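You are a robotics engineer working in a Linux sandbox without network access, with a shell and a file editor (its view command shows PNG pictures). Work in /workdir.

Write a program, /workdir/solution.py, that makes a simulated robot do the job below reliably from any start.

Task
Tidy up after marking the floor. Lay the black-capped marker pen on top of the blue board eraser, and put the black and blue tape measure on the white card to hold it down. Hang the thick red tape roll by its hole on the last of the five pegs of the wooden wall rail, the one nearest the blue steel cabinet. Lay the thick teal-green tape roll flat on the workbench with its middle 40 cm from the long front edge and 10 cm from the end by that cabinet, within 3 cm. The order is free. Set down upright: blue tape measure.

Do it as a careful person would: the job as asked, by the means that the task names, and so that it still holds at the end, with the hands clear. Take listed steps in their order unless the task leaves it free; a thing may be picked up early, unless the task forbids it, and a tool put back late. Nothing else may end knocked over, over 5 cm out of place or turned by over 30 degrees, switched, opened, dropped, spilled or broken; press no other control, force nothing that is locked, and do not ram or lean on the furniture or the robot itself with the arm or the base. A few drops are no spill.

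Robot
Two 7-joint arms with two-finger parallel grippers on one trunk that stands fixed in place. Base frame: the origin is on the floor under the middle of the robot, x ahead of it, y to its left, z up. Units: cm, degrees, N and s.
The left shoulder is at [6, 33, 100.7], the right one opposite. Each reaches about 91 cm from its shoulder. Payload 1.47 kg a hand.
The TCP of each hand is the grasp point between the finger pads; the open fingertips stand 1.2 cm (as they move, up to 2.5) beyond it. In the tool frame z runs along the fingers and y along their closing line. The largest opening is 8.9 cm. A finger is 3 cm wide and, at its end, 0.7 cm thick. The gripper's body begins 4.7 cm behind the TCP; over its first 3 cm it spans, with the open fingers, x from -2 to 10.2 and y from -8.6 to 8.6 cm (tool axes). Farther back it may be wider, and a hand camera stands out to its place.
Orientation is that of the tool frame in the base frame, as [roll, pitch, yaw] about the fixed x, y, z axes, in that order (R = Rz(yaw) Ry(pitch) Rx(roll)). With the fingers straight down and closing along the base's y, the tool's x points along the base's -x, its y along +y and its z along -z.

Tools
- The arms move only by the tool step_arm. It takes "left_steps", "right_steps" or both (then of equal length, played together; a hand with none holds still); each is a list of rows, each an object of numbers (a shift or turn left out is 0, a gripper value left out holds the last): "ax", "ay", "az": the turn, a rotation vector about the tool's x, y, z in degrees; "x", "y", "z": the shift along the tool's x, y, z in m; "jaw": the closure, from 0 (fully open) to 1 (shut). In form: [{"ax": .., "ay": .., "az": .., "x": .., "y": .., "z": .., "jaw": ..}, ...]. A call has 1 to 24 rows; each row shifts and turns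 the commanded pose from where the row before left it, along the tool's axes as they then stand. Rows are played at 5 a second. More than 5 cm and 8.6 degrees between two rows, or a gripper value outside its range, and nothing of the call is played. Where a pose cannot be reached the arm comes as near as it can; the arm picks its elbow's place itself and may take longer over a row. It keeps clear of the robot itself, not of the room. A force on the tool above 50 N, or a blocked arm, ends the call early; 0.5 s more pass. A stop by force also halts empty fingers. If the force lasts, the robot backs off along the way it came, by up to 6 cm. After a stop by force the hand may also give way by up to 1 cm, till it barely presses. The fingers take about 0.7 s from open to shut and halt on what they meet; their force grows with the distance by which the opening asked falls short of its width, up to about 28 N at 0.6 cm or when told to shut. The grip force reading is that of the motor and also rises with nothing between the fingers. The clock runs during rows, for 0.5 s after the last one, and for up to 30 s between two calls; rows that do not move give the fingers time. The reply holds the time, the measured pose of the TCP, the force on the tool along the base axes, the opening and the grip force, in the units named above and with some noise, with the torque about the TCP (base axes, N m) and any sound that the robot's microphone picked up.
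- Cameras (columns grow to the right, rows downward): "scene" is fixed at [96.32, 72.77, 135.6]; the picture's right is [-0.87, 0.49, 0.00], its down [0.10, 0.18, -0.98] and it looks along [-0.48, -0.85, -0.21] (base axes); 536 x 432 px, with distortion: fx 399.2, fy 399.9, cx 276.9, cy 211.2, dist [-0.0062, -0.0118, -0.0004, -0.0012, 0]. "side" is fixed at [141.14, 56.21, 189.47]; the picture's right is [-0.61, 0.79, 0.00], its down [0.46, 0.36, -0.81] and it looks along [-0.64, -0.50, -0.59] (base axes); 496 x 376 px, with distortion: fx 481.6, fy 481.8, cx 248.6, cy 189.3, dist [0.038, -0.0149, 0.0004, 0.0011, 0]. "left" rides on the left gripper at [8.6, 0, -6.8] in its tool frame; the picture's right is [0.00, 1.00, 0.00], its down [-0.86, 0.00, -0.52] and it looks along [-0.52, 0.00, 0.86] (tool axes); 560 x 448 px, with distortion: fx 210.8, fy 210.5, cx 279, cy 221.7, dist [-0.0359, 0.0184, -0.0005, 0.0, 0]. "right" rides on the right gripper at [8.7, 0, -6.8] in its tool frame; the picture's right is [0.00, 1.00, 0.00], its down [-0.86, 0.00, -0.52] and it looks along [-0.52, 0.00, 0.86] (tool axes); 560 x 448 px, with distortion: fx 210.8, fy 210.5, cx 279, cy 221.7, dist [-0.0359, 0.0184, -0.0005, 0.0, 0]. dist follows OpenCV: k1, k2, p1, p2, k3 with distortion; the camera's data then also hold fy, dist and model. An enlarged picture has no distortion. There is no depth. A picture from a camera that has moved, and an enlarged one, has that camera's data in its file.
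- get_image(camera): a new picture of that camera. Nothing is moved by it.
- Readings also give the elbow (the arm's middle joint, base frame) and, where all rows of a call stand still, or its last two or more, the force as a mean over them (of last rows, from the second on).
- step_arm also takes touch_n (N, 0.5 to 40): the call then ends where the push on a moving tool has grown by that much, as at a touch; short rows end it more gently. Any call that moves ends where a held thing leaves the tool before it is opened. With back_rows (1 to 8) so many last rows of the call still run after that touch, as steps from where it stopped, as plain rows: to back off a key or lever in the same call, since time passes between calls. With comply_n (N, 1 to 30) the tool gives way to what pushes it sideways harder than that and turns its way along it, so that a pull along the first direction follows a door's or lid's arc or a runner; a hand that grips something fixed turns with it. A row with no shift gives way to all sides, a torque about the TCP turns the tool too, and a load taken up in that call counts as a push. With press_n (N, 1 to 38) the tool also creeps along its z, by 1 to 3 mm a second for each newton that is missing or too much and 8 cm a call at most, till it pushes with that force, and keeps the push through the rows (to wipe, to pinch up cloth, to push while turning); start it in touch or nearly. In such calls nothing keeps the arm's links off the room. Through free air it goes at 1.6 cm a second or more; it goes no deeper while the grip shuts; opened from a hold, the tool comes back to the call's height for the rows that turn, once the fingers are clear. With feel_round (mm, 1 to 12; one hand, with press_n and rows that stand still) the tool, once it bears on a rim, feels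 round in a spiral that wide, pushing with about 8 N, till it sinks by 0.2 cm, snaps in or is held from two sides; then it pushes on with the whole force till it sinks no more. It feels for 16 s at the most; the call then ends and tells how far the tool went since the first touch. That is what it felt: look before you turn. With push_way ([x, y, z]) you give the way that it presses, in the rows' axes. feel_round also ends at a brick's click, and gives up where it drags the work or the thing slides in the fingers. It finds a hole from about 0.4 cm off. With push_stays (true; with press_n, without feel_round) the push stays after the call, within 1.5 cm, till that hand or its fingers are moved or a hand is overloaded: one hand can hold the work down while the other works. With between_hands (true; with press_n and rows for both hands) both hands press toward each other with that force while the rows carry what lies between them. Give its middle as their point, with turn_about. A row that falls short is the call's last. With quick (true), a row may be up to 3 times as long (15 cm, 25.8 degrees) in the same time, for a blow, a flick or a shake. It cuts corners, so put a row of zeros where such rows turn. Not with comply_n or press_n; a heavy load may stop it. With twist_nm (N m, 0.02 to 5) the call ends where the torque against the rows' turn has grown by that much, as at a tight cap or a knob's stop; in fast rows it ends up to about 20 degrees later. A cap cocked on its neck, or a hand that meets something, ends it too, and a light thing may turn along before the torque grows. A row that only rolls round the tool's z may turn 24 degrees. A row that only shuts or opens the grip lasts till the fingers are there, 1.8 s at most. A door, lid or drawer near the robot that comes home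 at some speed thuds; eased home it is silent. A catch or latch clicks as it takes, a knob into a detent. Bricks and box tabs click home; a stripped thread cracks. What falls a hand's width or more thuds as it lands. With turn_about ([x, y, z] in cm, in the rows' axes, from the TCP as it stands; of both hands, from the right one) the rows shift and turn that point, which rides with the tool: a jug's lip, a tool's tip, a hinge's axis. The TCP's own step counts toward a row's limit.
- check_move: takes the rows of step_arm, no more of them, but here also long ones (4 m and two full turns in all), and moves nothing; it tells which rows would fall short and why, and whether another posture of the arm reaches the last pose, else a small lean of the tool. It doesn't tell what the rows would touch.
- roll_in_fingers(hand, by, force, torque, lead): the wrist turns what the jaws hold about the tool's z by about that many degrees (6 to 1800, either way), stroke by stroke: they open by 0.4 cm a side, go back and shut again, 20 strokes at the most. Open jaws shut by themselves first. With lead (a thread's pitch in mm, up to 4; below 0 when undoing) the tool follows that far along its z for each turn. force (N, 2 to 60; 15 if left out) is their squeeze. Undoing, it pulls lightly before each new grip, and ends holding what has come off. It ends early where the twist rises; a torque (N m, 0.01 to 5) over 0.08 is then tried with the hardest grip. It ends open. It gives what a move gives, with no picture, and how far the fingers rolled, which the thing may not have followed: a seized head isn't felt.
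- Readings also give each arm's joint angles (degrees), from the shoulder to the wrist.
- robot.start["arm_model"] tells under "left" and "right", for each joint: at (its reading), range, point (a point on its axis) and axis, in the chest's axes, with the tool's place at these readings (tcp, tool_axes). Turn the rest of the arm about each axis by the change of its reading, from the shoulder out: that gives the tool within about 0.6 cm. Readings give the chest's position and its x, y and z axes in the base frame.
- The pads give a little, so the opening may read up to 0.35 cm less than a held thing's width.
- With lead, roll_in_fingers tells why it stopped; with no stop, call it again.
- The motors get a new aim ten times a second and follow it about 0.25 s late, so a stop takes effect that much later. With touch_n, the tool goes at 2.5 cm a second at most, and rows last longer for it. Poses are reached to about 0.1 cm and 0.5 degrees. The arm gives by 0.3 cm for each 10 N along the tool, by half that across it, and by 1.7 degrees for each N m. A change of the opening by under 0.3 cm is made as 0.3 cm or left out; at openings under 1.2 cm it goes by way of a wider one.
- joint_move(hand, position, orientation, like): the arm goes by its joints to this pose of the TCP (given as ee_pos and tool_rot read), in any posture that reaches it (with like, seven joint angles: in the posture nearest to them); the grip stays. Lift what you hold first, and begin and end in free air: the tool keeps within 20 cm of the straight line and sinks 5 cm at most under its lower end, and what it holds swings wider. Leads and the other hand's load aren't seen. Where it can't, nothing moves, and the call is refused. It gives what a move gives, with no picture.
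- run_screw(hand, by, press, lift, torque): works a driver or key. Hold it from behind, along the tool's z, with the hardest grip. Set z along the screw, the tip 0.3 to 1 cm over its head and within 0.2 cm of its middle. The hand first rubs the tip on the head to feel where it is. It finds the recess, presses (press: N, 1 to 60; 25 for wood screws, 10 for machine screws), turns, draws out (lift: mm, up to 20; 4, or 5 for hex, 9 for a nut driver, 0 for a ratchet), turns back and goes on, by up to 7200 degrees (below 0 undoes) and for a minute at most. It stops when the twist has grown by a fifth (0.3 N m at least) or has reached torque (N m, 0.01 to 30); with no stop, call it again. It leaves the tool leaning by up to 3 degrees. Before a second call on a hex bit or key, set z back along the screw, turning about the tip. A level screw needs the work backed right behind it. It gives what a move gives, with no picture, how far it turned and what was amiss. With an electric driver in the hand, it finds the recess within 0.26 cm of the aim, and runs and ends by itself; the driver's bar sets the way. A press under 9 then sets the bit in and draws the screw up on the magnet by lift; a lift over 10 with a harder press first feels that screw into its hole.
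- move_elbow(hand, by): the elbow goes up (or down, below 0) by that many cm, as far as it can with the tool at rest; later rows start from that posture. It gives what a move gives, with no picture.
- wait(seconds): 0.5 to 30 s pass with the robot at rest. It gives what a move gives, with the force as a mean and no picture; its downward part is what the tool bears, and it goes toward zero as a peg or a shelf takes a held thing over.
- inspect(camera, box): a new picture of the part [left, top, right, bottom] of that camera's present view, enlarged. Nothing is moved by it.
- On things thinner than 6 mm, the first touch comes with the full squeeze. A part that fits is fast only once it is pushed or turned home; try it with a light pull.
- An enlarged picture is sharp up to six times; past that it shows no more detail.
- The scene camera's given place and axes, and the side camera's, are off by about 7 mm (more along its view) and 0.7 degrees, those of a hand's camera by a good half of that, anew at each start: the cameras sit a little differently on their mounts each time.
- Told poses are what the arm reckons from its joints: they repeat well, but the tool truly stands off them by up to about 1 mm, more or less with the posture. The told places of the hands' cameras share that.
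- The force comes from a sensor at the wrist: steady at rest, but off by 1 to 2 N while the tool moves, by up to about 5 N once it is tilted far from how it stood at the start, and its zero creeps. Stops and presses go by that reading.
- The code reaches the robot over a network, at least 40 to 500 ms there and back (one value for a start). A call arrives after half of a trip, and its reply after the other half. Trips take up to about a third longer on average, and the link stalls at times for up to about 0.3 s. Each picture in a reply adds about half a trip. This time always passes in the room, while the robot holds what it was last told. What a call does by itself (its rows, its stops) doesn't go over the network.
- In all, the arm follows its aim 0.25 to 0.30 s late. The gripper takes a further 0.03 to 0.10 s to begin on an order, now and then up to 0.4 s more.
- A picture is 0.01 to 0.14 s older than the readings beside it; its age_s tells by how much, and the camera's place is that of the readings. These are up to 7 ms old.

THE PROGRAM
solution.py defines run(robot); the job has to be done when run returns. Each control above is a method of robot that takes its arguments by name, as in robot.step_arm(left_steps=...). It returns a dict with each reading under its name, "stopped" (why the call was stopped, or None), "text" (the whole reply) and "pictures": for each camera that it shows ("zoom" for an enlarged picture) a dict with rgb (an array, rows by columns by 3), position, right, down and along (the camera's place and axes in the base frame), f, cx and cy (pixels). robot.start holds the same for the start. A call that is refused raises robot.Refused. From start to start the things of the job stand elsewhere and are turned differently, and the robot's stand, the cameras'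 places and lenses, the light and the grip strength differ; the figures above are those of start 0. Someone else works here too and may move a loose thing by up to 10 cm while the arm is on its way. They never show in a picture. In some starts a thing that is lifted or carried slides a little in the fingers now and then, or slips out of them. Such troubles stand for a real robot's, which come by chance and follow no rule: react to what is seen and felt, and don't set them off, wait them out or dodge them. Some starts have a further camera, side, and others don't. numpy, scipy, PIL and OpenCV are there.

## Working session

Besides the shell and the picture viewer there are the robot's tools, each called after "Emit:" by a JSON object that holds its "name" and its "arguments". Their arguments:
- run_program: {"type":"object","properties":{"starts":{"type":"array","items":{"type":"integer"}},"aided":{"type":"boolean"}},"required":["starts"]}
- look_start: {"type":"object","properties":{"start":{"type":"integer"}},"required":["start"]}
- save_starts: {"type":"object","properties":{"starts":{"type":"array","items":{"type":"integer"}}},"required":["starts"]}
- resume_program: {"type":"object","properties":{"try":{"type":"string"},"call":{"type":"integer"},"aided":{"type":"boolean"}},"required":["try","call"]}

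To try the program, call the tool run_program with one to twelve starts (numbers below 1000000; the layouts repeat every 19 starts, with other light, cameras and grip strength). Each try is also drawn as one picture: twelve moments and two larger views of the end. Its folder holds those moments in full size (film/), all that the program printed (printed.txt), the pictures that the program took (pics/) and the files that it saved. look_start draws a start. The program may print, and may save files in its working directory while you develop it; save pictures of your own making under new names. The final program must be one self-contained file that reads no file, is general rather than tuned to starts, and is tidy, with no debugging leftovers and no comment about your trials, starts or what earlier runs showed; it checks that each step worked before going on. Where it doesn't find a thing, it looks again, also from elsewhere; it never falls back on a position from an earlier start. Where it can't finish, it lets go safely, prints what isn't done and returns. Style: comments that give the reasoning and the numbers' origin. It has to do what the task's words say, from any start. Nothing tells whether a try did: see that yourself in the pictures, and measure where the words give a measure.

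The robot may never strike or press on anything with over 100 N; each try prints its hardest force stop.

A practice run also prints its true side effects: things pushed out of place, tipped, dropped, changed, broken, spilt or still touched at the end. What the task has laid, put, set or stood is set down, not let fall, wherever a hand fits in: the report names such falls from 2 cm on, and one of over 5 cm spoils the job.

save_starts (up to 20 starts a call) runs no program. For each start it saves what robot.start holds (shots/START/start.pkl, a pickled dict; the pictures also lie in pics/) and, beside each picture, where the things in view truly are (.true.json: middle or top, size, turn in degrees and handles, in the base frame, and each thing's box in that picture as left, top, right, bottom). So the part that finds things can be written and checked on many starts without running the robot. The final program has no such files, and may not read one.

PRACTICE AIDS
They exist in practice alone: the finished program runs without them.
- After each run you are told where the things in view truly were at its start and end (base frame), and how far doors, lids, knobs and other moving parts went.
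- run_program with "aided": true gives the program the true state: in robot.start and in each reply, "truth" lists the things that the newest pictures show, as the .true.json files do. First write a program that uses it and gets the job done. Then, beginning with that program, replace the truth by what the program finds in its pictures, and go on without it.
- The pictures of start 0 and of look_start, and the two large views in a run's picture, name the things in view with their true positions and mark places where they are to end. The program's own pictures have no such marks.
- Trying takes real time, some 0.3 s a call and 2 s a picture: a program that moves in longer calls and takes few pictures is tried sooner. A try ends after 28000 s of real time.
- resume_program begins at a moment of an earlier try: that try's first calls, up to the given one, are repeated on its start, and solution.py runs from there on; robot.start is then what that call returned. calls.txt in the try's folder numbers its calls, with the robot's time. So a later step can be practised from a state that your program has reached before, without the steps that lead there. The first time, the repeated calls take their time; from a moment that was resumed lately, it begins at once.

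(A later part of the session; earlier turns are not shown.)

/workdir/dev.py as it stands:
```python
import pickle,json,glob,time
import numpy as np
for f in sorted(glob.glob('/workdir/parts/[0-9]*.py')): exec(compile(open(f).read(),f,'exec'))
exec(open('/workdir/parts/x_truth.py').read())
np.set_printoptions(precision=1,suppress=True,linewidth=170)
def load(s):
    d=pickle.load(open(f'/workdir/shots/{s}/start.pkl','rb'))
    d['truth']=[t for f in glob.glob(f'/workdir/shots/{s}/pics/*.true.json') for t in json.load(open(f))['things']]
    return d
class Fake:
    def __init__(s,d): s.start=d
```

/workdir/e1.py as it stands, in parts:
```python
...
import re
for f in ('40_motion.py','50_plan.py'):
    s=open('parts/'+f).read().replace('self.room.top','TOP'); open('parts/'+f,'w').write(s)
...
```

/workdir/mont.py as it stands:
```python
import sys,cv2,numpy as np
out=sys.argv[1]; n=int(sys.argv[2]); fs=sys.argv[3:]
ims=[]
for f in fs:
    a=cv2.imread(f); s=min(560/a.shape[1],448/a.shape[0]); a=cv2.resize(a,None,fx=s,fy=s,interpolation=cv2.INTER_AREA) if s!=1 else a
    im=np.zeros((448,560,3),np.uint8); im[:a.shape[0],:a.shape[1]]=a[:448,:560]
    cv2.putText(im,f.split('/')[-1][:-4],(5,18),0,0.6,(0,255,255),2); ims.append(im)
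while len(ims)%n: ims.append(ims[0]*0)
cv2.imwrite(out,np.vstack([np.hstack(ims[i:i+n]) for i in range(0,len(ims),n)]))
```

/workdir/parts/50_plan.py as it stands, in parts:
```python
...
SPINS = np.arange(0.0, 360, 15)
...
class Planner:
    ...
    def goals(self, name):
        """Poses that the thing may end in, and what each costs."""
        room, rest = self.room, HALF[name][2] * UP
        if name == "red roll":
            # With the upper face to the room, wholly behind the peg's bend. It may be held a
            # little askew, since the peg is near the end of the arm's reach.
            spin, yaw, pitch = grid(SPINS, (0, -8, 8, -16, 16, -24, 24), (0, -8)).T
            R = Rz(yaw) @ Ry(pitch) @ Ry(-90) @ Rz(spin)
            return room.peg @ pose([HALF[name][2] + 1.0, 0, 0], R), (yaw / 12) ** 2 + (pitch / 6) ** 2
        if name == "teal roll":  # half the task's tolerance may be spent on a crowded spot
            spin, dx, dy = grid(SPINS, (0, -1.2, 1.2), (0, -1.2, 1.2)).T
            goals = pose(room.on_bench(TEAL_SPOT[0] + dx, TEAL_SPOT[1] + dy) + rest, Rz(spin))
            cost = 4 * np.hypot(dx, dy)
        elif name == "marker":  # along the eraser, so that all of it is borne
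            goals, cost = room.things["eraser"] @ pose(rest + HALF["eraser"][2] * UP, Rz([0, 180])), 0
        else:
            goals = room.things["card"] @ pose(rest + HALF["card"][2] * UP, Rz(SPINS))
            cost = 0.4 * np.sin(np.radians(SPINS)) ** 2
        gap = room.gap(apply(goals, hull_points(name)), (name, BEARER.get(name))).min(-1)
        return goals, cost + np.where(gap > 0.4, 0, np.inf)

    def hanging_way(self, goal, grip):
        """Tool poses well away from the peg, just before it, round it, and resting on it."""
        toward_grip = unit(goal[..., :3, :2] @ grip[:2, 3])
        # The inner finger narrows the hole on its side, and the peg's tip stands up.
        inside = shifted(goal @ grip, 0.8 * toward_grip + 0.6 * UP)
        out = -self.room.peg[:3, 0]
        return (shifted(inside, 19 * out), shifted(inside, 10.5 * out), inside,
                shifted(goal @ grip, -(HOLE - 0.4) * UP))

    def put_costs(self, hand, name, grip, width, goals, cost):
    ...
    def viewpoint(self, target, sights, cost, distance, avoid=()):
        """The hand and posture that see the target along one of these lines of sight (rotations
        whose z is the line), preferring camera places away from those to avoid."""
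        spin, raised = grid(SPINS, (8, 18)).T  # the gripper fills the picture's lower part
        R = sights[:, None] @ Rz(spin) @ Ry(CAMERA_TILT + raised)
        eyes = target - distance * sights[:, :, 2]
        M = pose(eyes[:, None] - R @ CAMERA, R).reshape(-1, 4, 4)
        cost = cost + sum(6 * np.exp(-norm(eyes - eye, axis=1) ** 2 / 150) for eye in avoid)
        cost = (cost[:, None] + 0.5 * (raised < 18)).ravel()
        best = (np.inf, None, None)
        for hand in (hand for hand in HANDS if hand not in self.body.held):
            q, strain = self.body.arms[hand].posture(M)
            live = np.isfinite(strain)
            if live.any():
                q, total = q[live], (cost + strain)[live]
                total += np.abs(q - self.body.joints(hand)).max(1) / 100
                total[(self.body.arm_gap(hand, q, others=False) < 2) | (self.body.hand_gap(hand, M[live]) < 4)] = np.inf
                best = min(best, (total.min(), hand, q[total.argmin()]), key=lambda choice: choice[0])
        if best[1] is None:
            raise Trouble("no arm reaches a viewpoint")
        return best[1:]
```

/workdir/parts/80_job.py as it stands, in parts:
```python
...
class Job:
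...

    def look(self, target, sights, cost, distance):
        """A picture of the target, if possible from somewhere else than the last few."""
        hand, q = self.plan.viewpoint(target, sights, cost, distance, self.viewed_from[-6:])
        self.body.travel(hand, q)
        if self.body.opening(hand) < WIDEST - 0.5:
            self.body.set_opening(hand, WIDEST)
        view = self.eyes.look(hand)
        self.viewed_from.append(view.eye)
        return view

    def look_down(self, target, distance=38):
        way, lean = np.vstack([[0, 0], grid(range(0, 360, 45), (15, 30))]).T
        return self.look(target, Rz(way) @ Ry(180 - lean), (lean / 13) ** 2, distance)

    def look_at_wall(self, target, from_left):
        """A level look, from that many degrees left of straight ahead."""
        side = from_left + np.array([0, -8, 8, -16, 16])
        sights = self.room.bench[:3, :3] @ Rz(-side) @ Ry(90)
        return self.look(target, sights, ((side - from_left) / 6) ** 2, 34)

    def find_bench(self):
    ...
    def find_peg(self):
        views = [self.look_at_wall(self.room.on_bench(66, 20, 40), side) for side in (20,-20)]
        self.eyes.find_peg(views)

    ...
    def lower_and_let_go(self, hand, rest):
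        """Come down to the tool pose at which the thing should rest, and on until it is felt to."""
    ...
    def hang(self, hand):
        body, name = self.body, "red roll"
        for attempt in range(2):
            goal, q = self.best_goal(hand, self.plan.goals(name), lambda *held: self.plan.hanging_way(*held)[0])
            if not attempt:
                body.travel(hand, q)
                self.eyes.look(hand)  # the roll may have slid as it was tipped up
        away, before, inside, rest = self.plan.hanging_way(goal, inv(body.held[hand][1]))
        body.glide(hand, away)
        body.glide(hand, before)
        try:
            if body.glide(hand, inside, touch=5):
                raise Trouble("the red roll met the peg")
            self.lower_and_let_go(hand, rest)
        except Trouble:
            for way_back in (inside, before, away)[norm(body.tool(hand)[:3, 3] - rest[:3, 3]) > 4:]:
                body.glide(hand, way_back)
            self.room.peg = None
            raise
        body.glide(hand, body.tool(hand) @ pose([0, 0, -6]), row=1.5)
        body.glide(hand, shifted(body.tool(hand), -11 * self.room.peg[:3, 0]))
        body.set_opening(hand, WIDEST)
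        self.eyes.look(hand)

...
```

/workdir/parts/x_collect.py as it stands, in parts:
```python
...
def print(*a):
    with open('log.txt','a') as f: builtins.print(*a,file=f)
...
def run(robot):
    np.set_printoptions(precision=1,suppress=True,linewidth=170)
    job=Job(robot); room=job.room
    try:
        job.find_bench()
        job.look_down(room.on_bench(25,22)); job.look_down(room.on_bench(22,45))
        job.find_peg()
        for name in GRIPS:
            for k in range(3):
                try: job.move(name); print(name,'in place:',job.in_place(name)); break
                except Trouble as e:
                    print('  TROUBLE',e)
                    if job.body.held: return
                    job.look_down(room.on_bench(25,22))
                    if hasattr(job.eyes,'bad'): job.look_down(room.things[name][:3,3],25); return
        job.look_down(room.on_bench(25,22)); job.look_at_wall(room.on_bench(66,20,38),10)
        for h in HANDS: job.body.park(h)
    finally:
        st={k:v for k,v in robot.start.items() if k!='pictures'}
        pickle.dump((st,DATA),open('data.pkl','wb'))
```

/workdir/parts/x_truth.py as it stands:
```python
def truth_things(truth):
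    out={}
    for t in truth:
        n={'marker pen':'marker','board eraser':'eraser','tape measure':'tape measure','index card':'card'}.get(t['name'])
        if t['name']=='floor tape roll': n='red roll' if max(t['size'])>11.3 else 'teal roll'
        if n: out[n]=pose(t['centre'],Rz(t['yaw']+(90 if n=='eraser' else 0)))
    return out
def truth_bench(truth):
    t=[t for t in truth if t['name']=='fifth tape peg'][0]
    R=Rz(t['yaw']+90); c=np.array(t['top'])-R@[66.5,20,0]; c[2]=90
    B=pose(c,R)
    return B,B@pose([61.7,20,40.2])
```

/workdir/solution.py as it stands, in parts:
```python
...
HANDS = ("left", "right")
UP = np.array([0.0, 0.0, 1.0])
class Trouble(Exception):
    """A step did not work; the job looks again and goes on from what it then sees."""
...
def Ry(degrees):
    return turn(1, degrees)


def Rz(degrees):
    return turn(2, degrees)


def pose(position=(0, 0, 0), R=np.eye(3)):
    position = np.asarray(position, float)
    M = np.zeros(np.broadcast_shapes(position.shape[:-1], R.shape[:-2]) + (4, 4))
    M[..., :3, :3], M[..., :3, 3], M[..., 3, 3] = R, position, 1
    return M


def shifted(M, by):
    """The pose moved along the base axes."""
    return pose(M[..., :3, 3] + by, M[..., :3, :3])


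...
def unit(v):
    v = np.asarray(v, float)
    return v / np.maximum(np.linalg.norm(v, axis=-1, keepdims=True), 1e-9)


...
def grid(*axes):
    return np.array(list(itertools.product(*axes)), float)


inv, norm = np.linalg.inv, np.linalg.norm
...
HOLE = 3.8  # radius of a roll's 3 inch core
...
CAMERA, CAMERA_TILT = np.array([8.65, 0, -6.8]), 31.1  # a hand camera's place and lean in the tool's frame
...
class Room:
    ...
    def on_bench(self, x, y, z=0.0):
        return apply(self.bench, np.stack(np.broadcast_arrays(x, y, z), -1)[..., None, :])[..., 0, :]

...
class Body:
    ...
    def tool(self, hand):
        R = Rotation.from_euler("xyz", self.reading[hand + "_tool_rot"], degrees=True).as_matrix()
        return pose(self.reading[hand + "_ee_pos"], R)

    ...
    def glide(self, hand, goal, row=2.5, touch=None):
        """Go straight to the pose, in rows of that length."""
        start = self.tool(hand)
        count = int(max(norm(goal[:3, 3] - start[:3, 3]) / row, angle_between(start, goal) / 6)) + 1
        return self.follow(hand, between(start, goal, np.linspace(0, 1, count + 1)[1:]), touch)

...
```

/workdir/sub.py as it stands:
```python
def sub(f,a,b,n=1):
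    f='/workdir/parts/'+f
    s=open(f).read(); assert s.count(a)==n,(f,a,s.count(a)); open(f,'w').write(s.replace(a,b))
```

Emit:
{"name": "run_program", "arguments": {"starts": [7,12], "aided": true}}

```text
start 7: the program ran to its end; ended at 156 s after 100 calls; force stops 0; side effects: none; picture: runs/009_start7/film.png
truly, at the start (base frame, cm): marker pen middle [35.4, -0.1, 90.9], turned 132.0 degrees; board eraser middle [43.1, 1.5, 91.5], turned -122.0 degrees; tape measure middle [52.8, -27.3, 93.3], turned -137.0 degrees; index card middle [63.6, 0.8, 90.1], turned 81.0 degrees; floor tape roll middle [65.8, -21.4, 92.5], turned -67.0 degrees; fifth tape peg top [85.9, -36.4, 130.6], turned -135.0 degrees; floor tape roll middle [53.0, 11.7, 92.5], turned 60.0 degrees; workbench top top [139.7, 40.7, 90.0], turned 135.0 degrees
truly, at the end (base frame, cm): marker pen middle [43.2, 1.6, 93.9], turned 148.0 degrees; board eraser middle [43.1, 1.5, 91.5], turned -122.0 degrees; tape measure middle [63.7, 0.8, 93.6], turned 81.0 degrees; index card middle [63.6, 0.8, 90.1], turned 81.0 degrees; floor tape roll middle [84.9, -35.4, 127.0], turned -130.0 degrees; fifth tape peg top [85.9, -36.4, 130.6], turned -135.0 degrees; floor tape roll middle [60.1, -24.7, 92.5], turned 0.0 degrees; workbench top top [139.7, 40.7, 90.0], turned 135.0 degrees; rubber stamp middle [41.0, -41.0, 93.8], turned -135.0 degrees; lid middle [48.1, -73.5, 108.3], turned 135.0 degrees; first aid cabinet door middle [36.5, -77.6, 148.0], turned to 0.0 degrees (shut 0.0, open 105.0); drink bottle middle [48.1, -73.5, 99.4], turned 135.0 degrees
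truly, parts that move: first aid cabinet door turns from 0 (shut) to 105 (open) degrees: 0 at the start, 0 to 0 on the way, 0 at the end; equipment cleaner bottle trigger turns from 0 (shut) to 20 (open) degrees: -0 at the start, -0 to -0 on the way, -0 at the end; top drawer slides from 0 (shut) to 455 (open) mm: 0 at the start, 0 to 0 on the way, 0 at the end; second drawer slides from 0 (shut) to 455 (open) mm: 0 at the start, 0 to 0 on the way, 0 at the end

start 12: the program crashed; ended at 62 s after 32 calls; force stops 0; side effects: spare tape is still touched; picture: runs/009_start12/film.png
truly, at the start (base frame, cm): marker pen middle [25.0, 27.3, 90.9], turned -70.0 degrees; board eraser middle [38.1, 27.8, 91.5], turned -107.0 degrees; tape measure middle [49.9, 32.0, 93.3], turned -9.0 degrees; index card middle [57.6, 45.2, 90.1], turned -37.0 degrees; floor tape roll middle [61.3, 30.2, 92.5], turned 176.0 degrees; fifth tape peg top [86.5, 40.0, 130.6], turned -90.0 degrees; floor tape roll middle [31.4, 44.4, 92.5], turned -162.0 degrees; workbench top top [70.0, 132.5, 90.0], turned -180.0 degrees
truly, at the end (base frame, cm): marker pen middle [25.0, 27.3, 90.9], turned -70.0 degrees; board eraser middle [38.1, 27.8, 91.5], turned -107.0 degrees; tape measure middle [49.9, 32.0, 93.3], turned -9.0 degrees; index card middle [57.6, 45.2, 90.1], turned -37.0 degrees; floor tape roll middle [85.9, 39.1, 130.8], turned -94.0 degrees; fifth tape peg top [86.5, 40.0, 130.6], turned -90.0 degrees; floor tape roll middle [31.4, 44.4, 92.5], turned -162.0 degrees
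truly, parts that move: equipment cleaner bottle trigger turns from 0 (shut) to 20 (open) degrees: -0 at the start, -0 to -0 on the way, -0 at the end
Traceback (most recent call last):
  File "solution.py", line 854, in hang
    raise Trouble("the red roll met the peg")
<run_path>.Trouble: the red roll met the peg

During handling of the above exception, another exception occurred:

Traceback (most recent call last):
  File "solution.py", line 922, in run
    try: job.move(name); print(name,'in place:',job.in_place(name)); break
         ~~~~~~~~^^^^^^
  File "solution.py", line 869, in move
    self.hang(hand)
    ~~~~~~~~~^^^^^^
  File "solution.py", line 857, in hang
    for way_back in (inside, before, away)[norm(body.tool(hand)[:3, 3] - rest[:3, 3]) > 4:]:
                    ~~~~~~~~~~~~~~~~~~~~~~^^^^^^^^^^^^^^^^^^^^^^^^^^^^^^^^^^^^^^^^^^^^^^^^^
TypeError: slice indices must be integers or None or have an __index__ method
```

```bash
cd /workdir && cat runs/009_start12/log.txt; tail -8 runs/009_start12/calls.txt | cut -c1-400; cat runs/009_start7/log.txt; python mont.py v/a.png 3 $(ls runs/009_start7/pics/*[tr].png | grep -v 000_ | head -9)
```

```text
10s look_down/look left [ 47.8  15.6 134.1] [-27. -21.  15.  95. -31.  72.  50.]
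12s look_down/look left [ 44.5  42.2 117. ] [-10. -45.  30. 134. -18.  53.  55.]
15s look_down/look left [ 41.6  64.7 117. ] [ 28. -32.  13. 136.  -6.  28.  17.]
22s look_at_wall/look left [ 63.4  45.7 129.4] [ -68.   45.  113.  125.   25.  -48. -145.]
30s look_at_wall/look left [ 64.5  31.8 130.5] [ 120.  -68.  -53.   66.  -46.   83. -153.]
37s move/take left [ 60.9  25.6 102. ] [-8. 15. -0. 89.  0. 76. -4.]
44s move/take left [61.  25.5 94. ] [-8. 18. -0. 99.  0. 63. -4.]
54s move/hang left [ 64.8  34.5 130.7] [ -8. -11.   9. 125.   2. -24.  -1.]
24 45.2 s step_arm
25 46.8 s step_arm
26 51.8 s step_arm
27 53.5 s step_arm
28 53.7 s get_image
29 54.8 s step_arm
30 56.3 s step_arm
31 61.5 s step_arm
6s look_down/look left [ 47.7  15.4 133.9] [-46. -24.  27.  96. -22.  68.  43.]
8s look_down/look left [ 57.6  -5.3 117. ] [-39.   1.   2. 106.  13.  25. -17.]
9s look_down/look left [ 71.6  12.9 117.1] [-19.   9.   2.  96.   2.  26.  -4.]
20s look_at_wall/look right [ 75.4 -15.4 130.3] [ 37.  21. -20.  67. -47.  47. -50.]
23s look_at_wall/look right [ 64.5 -26.5 130.5] [  14.   -7.   -7.   92.   -4.   46. -135.]
27s move/take right [ 62.1 -18.6 102. ] [ 16.  20.  -2.  82.   0.  78. -39.]
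33s move/take right [ 62.1 -18.6  94. ] [ 16.  22.  -2.  92.   0.  65. -39.]
52s move/hang right [ 70.4 -21.1 125.1] [ 31.  16.  -1.  88. -93.  76.  14.]
70s move/hang right [ 71.7 -22.4 122.7] [ 33.  24.  -4.  80. -90.  82.  -1.]
red roll in place: True
73s move/take right [ 52.9 -27.2 102.1] [ 18.  10.  -7.  95.  -7.  88. -32.]
79s move/take right [ 53.  -27.2  94.1] [ 17.  12.  -7. 105.  -7.  76. -30.]
87s move/put right [62.7 -0.1 99.3] [ 35.  34. -14.  68.  23.  75. 102.]
97s move/put right [ 62.   -0.4 102.3] [ 38.  28. -17.  74.  21.  71. 117.]
tape measure in place: True
100s move/take right [ 49.1   9.4 102. ] [ 45.  27.  -0.  72.   0.  81. 104.]
106s move/take right [49.1  9.5 93.9] [ 45.  28.  -0.  84.  -0.  68. 105.]
113s move/put right [ 56.3 -22.4  99. ] [ 27.   8. -16. 104.   2.  68. 130.]
123s move/put right [ 56.3 -22.5 101.9] [ 27.   7. -16. 100.   2.  73. 130.]
teal roll in place: True
129s move/take right [ 32.7   2.9 100.7] [ 43.  -6.  10. 116.   1.  69. -80.]
134s move/take right [32.8  2.9 92.7] [ 43.  -2.  10. 126.   0.  56. -79.]
139s move/put right [ 39.7   3.6 100.8] [  40.    4.    8.  106.   -0.   70. -100.]
148s move/put right [ 39.7   3.6 103.8] [  39.    4.    8.  101.   -0.   75. -100.]
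marker in place: True
150s look_down/look right [ 52.9  -1.2 116.2] [ 28.  -8.  -1. 110.  32.  46. -69.]
152s look_at_wall/look right [ 72.1 -17.4 128.4] [ 17.  12.   5.  76. -43.  50. -70.]
```

View /workdir/v/a.png

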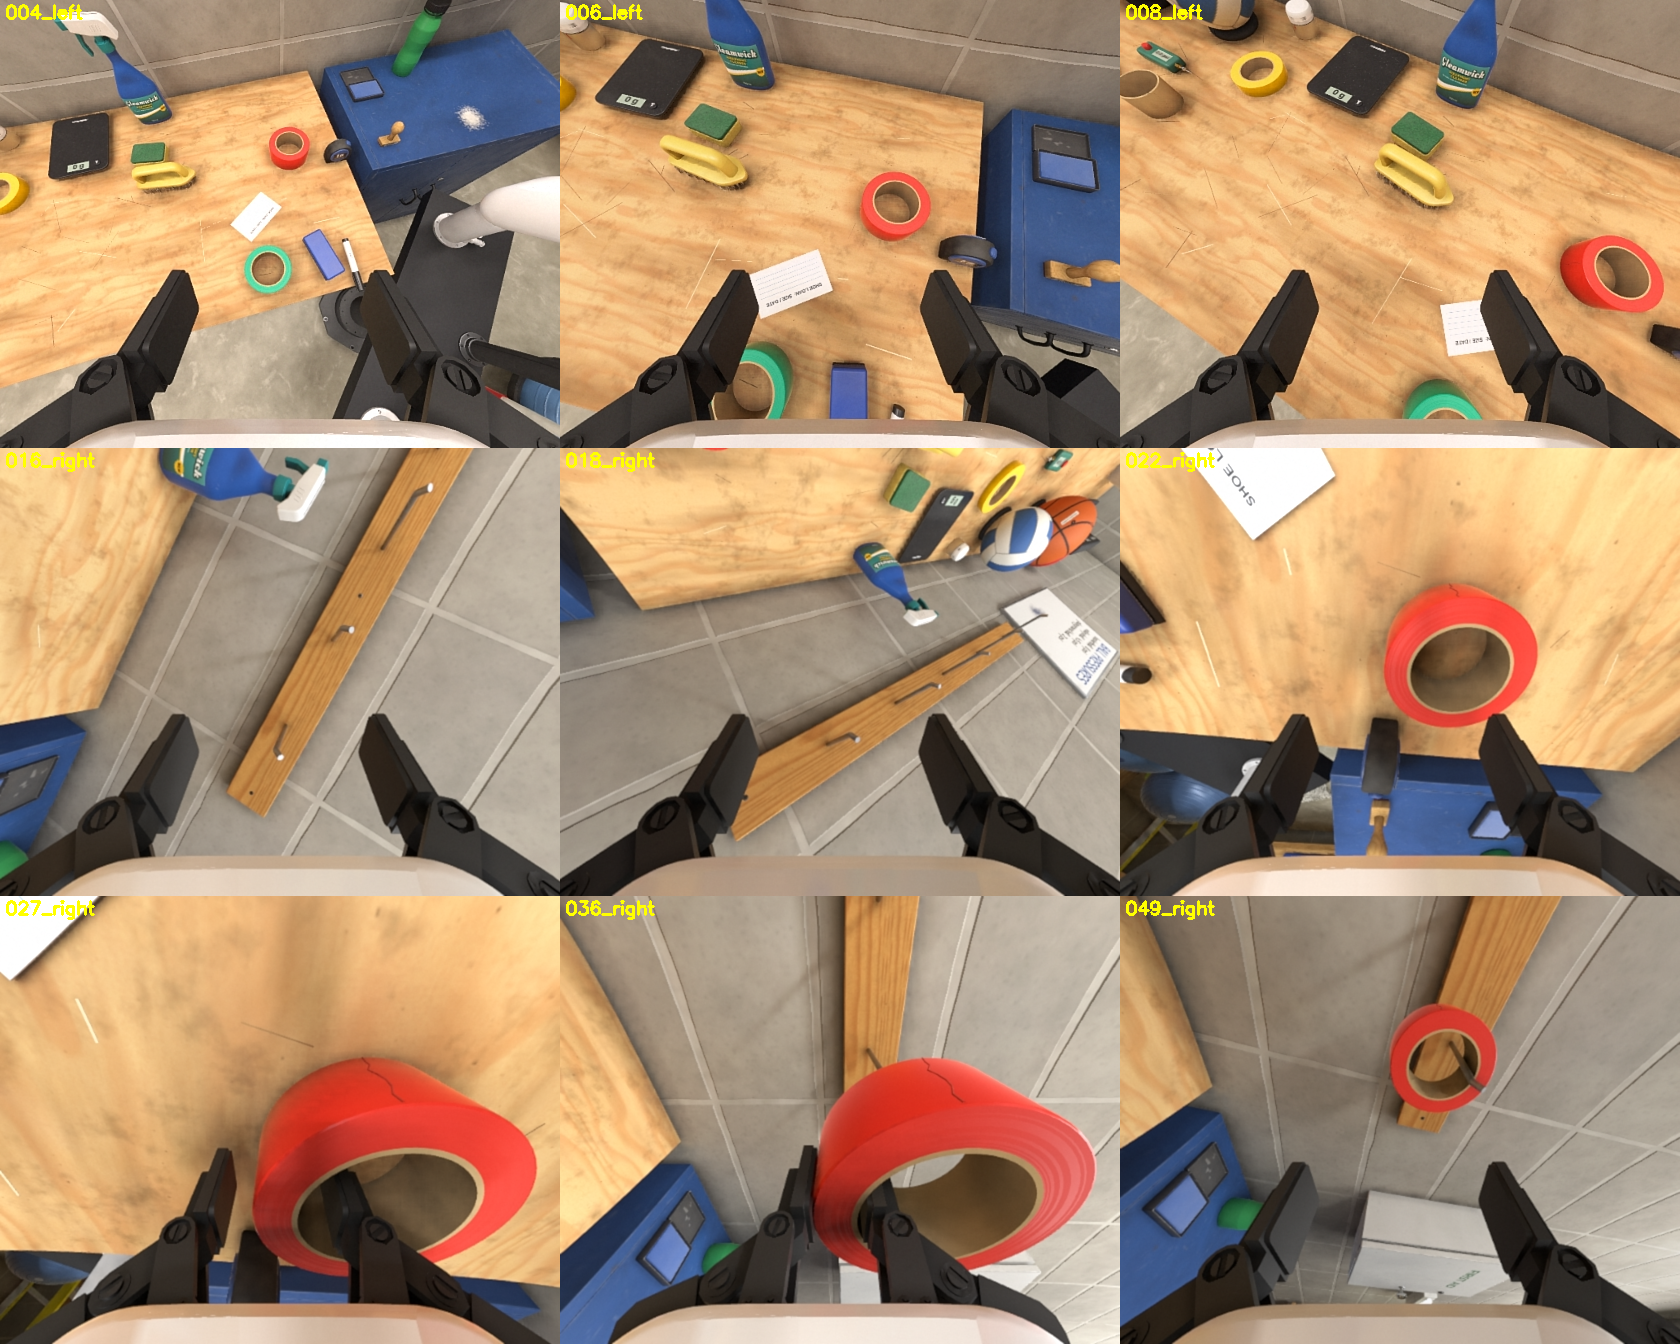

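```bash
cd /workdir && cat > e2.py <<'E'
from sub import sub
sub('50_plan.py','''        """Tool poses well away from the peg, just before it, round it, and resting on it."""
        toward_grip = unit(goal[..., :3, :2] @ grip[:2, 3])
        # The inner finger narrows the hole on its side, and the peg's tip stands up.
        inside = shifted(goal @ grip, 0.8 * toward_grip + 0.6 * UP)
        out = -self.room.peg[:3, 0]
        return (shifted(inside, 19 * out), shifted(inside, 10.5 * out), inside,
                shifted(goal @ grip, -(HOLE - 0.4) * UP))
''','''        """Tool poses well away from the peg, just before it, round it, and resting on it."""
        toward_grip, out = unit(goal[..., :3, :2] @ grip[:2, 3]), -self.room.peg[:3, 0]
        # The inner finger narrows the hole on its side, and the peg's tip stands up. The last
        # bit of the way in is made while sinking, when the tip is past the finger's link.
        inside = shifted(goal @ grip, 0.8 * toward_grip + 0.6 * UP + 1.2 * out)
        return (shifted(inside, 18 * out), shifted(inside, 9.5 * out), inside,
                shifted(goal @ grip, -(HOLE - 0.4) * UP))
''')
sub('50_plan.py','HALF[name][2] + 1.0, 0, 0]','HALF[name][2] + 1.2, 0, 0]')
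sub('50_plan.py','''        spin, raised = grid(SPINS, (8, 18)).T  # the gripper fills the picture's lower part
        R = sights[:, None] @ Rz(spin) @ Ry(CAMERA_TILT + raised)
        eyes = target - distance * sights[:, :, 2]
        M = pose(eyes[:, None] - R @ CAMERA, R).reshape(-1, 4, 4)
        cost = cost + sum(6 * np.exp(-norm(eyes - eye, axis=1) ** 2 / 150) for eye in avoid)
        cost = (cost[:, None] + 0.5 * (raised < 18)).ravel()
''','''        # The gripper fills the picture's lower part, so the target is put above the middle.
        spin, raised, stretch = grid(SPINS, (8, 18), (1, 0.85, 1.15)).T
        R = sights[:, None] @ Rz(spin) @ Ry(CAMERA_TILT + raised)
        eyes = target - distance * stretch[:, None] * sights[:, None, :, 2]
        M = pose(eyes - R @ CAMERA, R).reshape(-1, 4, 4)
        cost = cost[:, None] + 0.7 * (raised < 18) + 5 * np.abs(stretch - 1)
        cost = (cost + sum(6 * np.exp(-norm(eyes - eye, axis=-1) ** 2 / 150) for eye in avoid)).ravel()
''')
sub('80_job.py','''            if body.glide(hand, inside, touch=5):
                raise Trouble("the red roll met the peg")
            self.lower_and_let_go(hand, rest)
        except Trouble:
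            for way_back in (inside, before, away)[norm(body.tool(hand)[:3, 3] - rest[:3, 3]) > 4:]:
                body.glide(hand, way_back)
''','''            # A touch in the last 2 cm is the peg's tip, already through the hole, on the gripper.
            if body.glide(hand, inside, touch=5) and norm(body.tool(hand)[:3, 3] - inside[:3, 3]) > 2:
                raise Trouble("the red roll missed the peg")
            self.lower_and_let_go(hand, rest)
        except Trouble:
            body.glide(hand, shifted(body.tool(hand), (inside[2, 3] - body.tool(hand)[2, 3]) * UP), touch=8)
            body.glide(hand, away)
''')
sub('80_job.py','''        side = from_left + np.array([0, -8, 8, -16, 16])
        sights = self.room.bench[:3, :3] @ Rz(-side) @ Ry(90)
        return self.look(target, sights, ((side - from_left) / 6) ** 2, 34)
''','''        off = np.array([0, -8, 8, -16, 16])
        return self.look(target, self.room.bench[:3, :3] @ Rz(off - from_left) @ Ry(90), (off / 6) ** 2, 29)
''')
sub('80_job.py','''for side in (20,-20)]''','''for side in (0,25,-25)]''')
sub('80_job.py','''    def look(self, target, sights, cost, distance):
        """A picture of the target, if possible from somewhere else than the last few."""
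        hand, q = self.plan.viewpoint(target, sights, cost, distance, self.viewed_from[-6:])
''','''    def look(self, target, sights, cost, distance):
        """A picture of the target, from somewhere else than those that did not help."""
        hand, q = self.plan.viewpoint(target, sights, cost, distance, self.viewed_from[-6:])
''')
sub('80_job.py','''        self.viewed_from.append(view.eye)
''','')
sub('x_collect.py','job.look_down(room.on_bench(25,22)); job.look_down(room.on_bench(22,45))','job.look_down(room.on_bench(25,22),45)')
E
python e2.py; cat parts/[0-8]*.py parts/x_truth.py parts/x_collect.py > solution.py; python -c "import solution"
cat > t5.py <<'E'
exec(open('dev.py').read())
for s in range(39):
    o=[]
    for h in HANDS:
        im=load(s)['pictures'][h]['rgb']; f=im.astype(float); hsv=cv2.cvtColor(im,cv2.COLOR_RGB2HSV)
        w=(hsv[...,0]>8)&(hsv[...,0]<30)&(hsv[...,1]>50)&(hsv[...,2]>60)
        g=f.mean(2); sh=np.percentile(np.abs(cv2.Laplacian(cv2.GaussianBlur(g,(0,0),.6),-1)),99.5)
        o.append(f'{np.median(im[w],0).astype(int)} sat{(im[w][:,0]>250).mean():.2f} sh{sh:.0f} n{np.median(np.abs(cv2.Laplacian(g,-1))):.1f}')
    print(s,*o)
E
python t5.py
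```

```text
0 [162 150 111] sat0.01 sh51 n2.7 [179 159 112] sat0.01 sh46 n4.3
1 [216 168 114] sat0.11 sh50 n5.7 [226 181 122] sat0.18 sh26 n2.3
2 [187 148 106] sat0.01 sh34 n5.0 [137 127 100] sat0.04 sh43 n2.3
3 [164 129  83] sat0.00 sh19 n4.7 [192 147  99] sat0.00 sh35 n2.7
4 [147 129  94] sat0.00 sh33 n4.3 [166 151 104] sat0.00 sh43 n2.7
5 [185 143  93] sat0.00 sh35 n4.3 [196 158 107] sat0.00 sh41 n3.3
6 [183 141  94] sat0.00 sh54 n3.7 [192 149 103] sat0.00 sh43 n5.0
7 [210 187 136] sat0.19 sh65 n4.0 [229 188 132] sat0.00 sh39 n2.0
8 [157 135  90] sat0.00 sh52 n4.7 [202 165 109] sat0.02 sh41 n5.0
9 [220 176 122] sat0.05 sh58 n4.7 [142 112  83] sat0.00 sh42 n5.7
10 [176 135  88] sat0.00 sh47 n5.7 [186 151 102] sat0.00 sh45 n5.3
11 [202 159 104] sat0.00 sh35 n4.0 [245 201 147] sat0.48 sh28 n2.3
12 [224 184 130] sat0.01 sh29 n2.7 [126  96  69] sat0.09 sh49 n3.7
13 [217 172 113] sat0.02 sh29 n4.3 [135 106  75] sat0.00 sh19 n3.7
14 [190 145 102] sat0.00 sh28 n4.3 [248 200 139] sat0.47 sh34 n2.7
15 [190 145 100] sat0.00 sh30 n4.3 [228 184 131] sat0.15 sh26 n3.3
16 [160 146 109] sat0.02 sh30 n4.3 [150 141 109] sat0.01 sh31 n2.3
17 [222 175 119] sat0.04 sh42 n3.3 [133 124  96] sat0.00 sh21 n3.3
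18 [151 130  94] sat0.00 sh49 n3.0 [218 170 116] sat0.00 sh61 n3.0
19 [197 154 104] sat0.00 sh38 n4.7 [205 160 111] sat0.00 sh38 n2.3
20 [230 179 121] sat0.28 sh35 n3.3 [241 192 132] sat0.40 sh31 n4.0
21 [236 189 131] sat0.15 sh53 n3.3 [139 110  75] sat0.29 sh36 n2.3
22 [134 119  80] sat0.00 sh40 n4.0 [183 162 111] sat0.14 sh43 n2.0
23 [177 143  99] sat0.00 sh37 n4.7 [198 158 121] sat0.20 sh39 n4.0
24 [239 188 130] sat0.39 sh27 n2.0 [239 206 147] sat0.19 sh49 n4.7
25 [167 135  87] sat0.00 sh43 n4.7 [181 150 102] sat0.00 sh38 n4.7
26 [153 118  78] sat0.00 sh20 n3.3 [197 161 106] sat0.00 sh25 n3.0
27 [245 190 132] sat0.43 sh41 n5.0 [212 168 118] sat0.00 sh40 n5.3
28 [215 190 135] sat0.00 sh46 n3.0 [132 108  80] sat0.09 sh27 n2.7
29 [238 188 129] sat0.36 sh28 n4.3 [221 182 131] sat0.00 sh39 n4.7
30 [171 131  86] sat0.00 sh38 n3.3 [221 167 114] sat0.13 sh47 n2.3
31 [238 201 143] sat0.02 sh28 n4.3 [135 104  72] sat0.01 sh23 n1.7
32 [214 193 148] sat0.00 sh49 n3.0 [151 119  84] sat0.00 sh51 n3.3
33 [183 142  97] sat0.00 sh45 n6.0 [197 156 106] sat0.00 sh50 n5.7
34 [172 160 118] sat0.02 sh23 n4.0 [204 182 137] sat0.06 sh56 n3.0
35 [209 167 111] sat0.00 sh33 n2.0 [145 129  97] sat0.00 sh33 n2.0
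36 [234 201 142] sat0.15 sh55 n5.3 [117  96  77] sat0.00 sh27 n2.3
37 [250 209 142] sat0.47 sh70 n5.3 [228 191 133] sat0.00 sh44 n3.0
38 [194 149  97] sat0.00 sh59 n3.7 [176 135  93] sat0.00 sh24 n1.7
```

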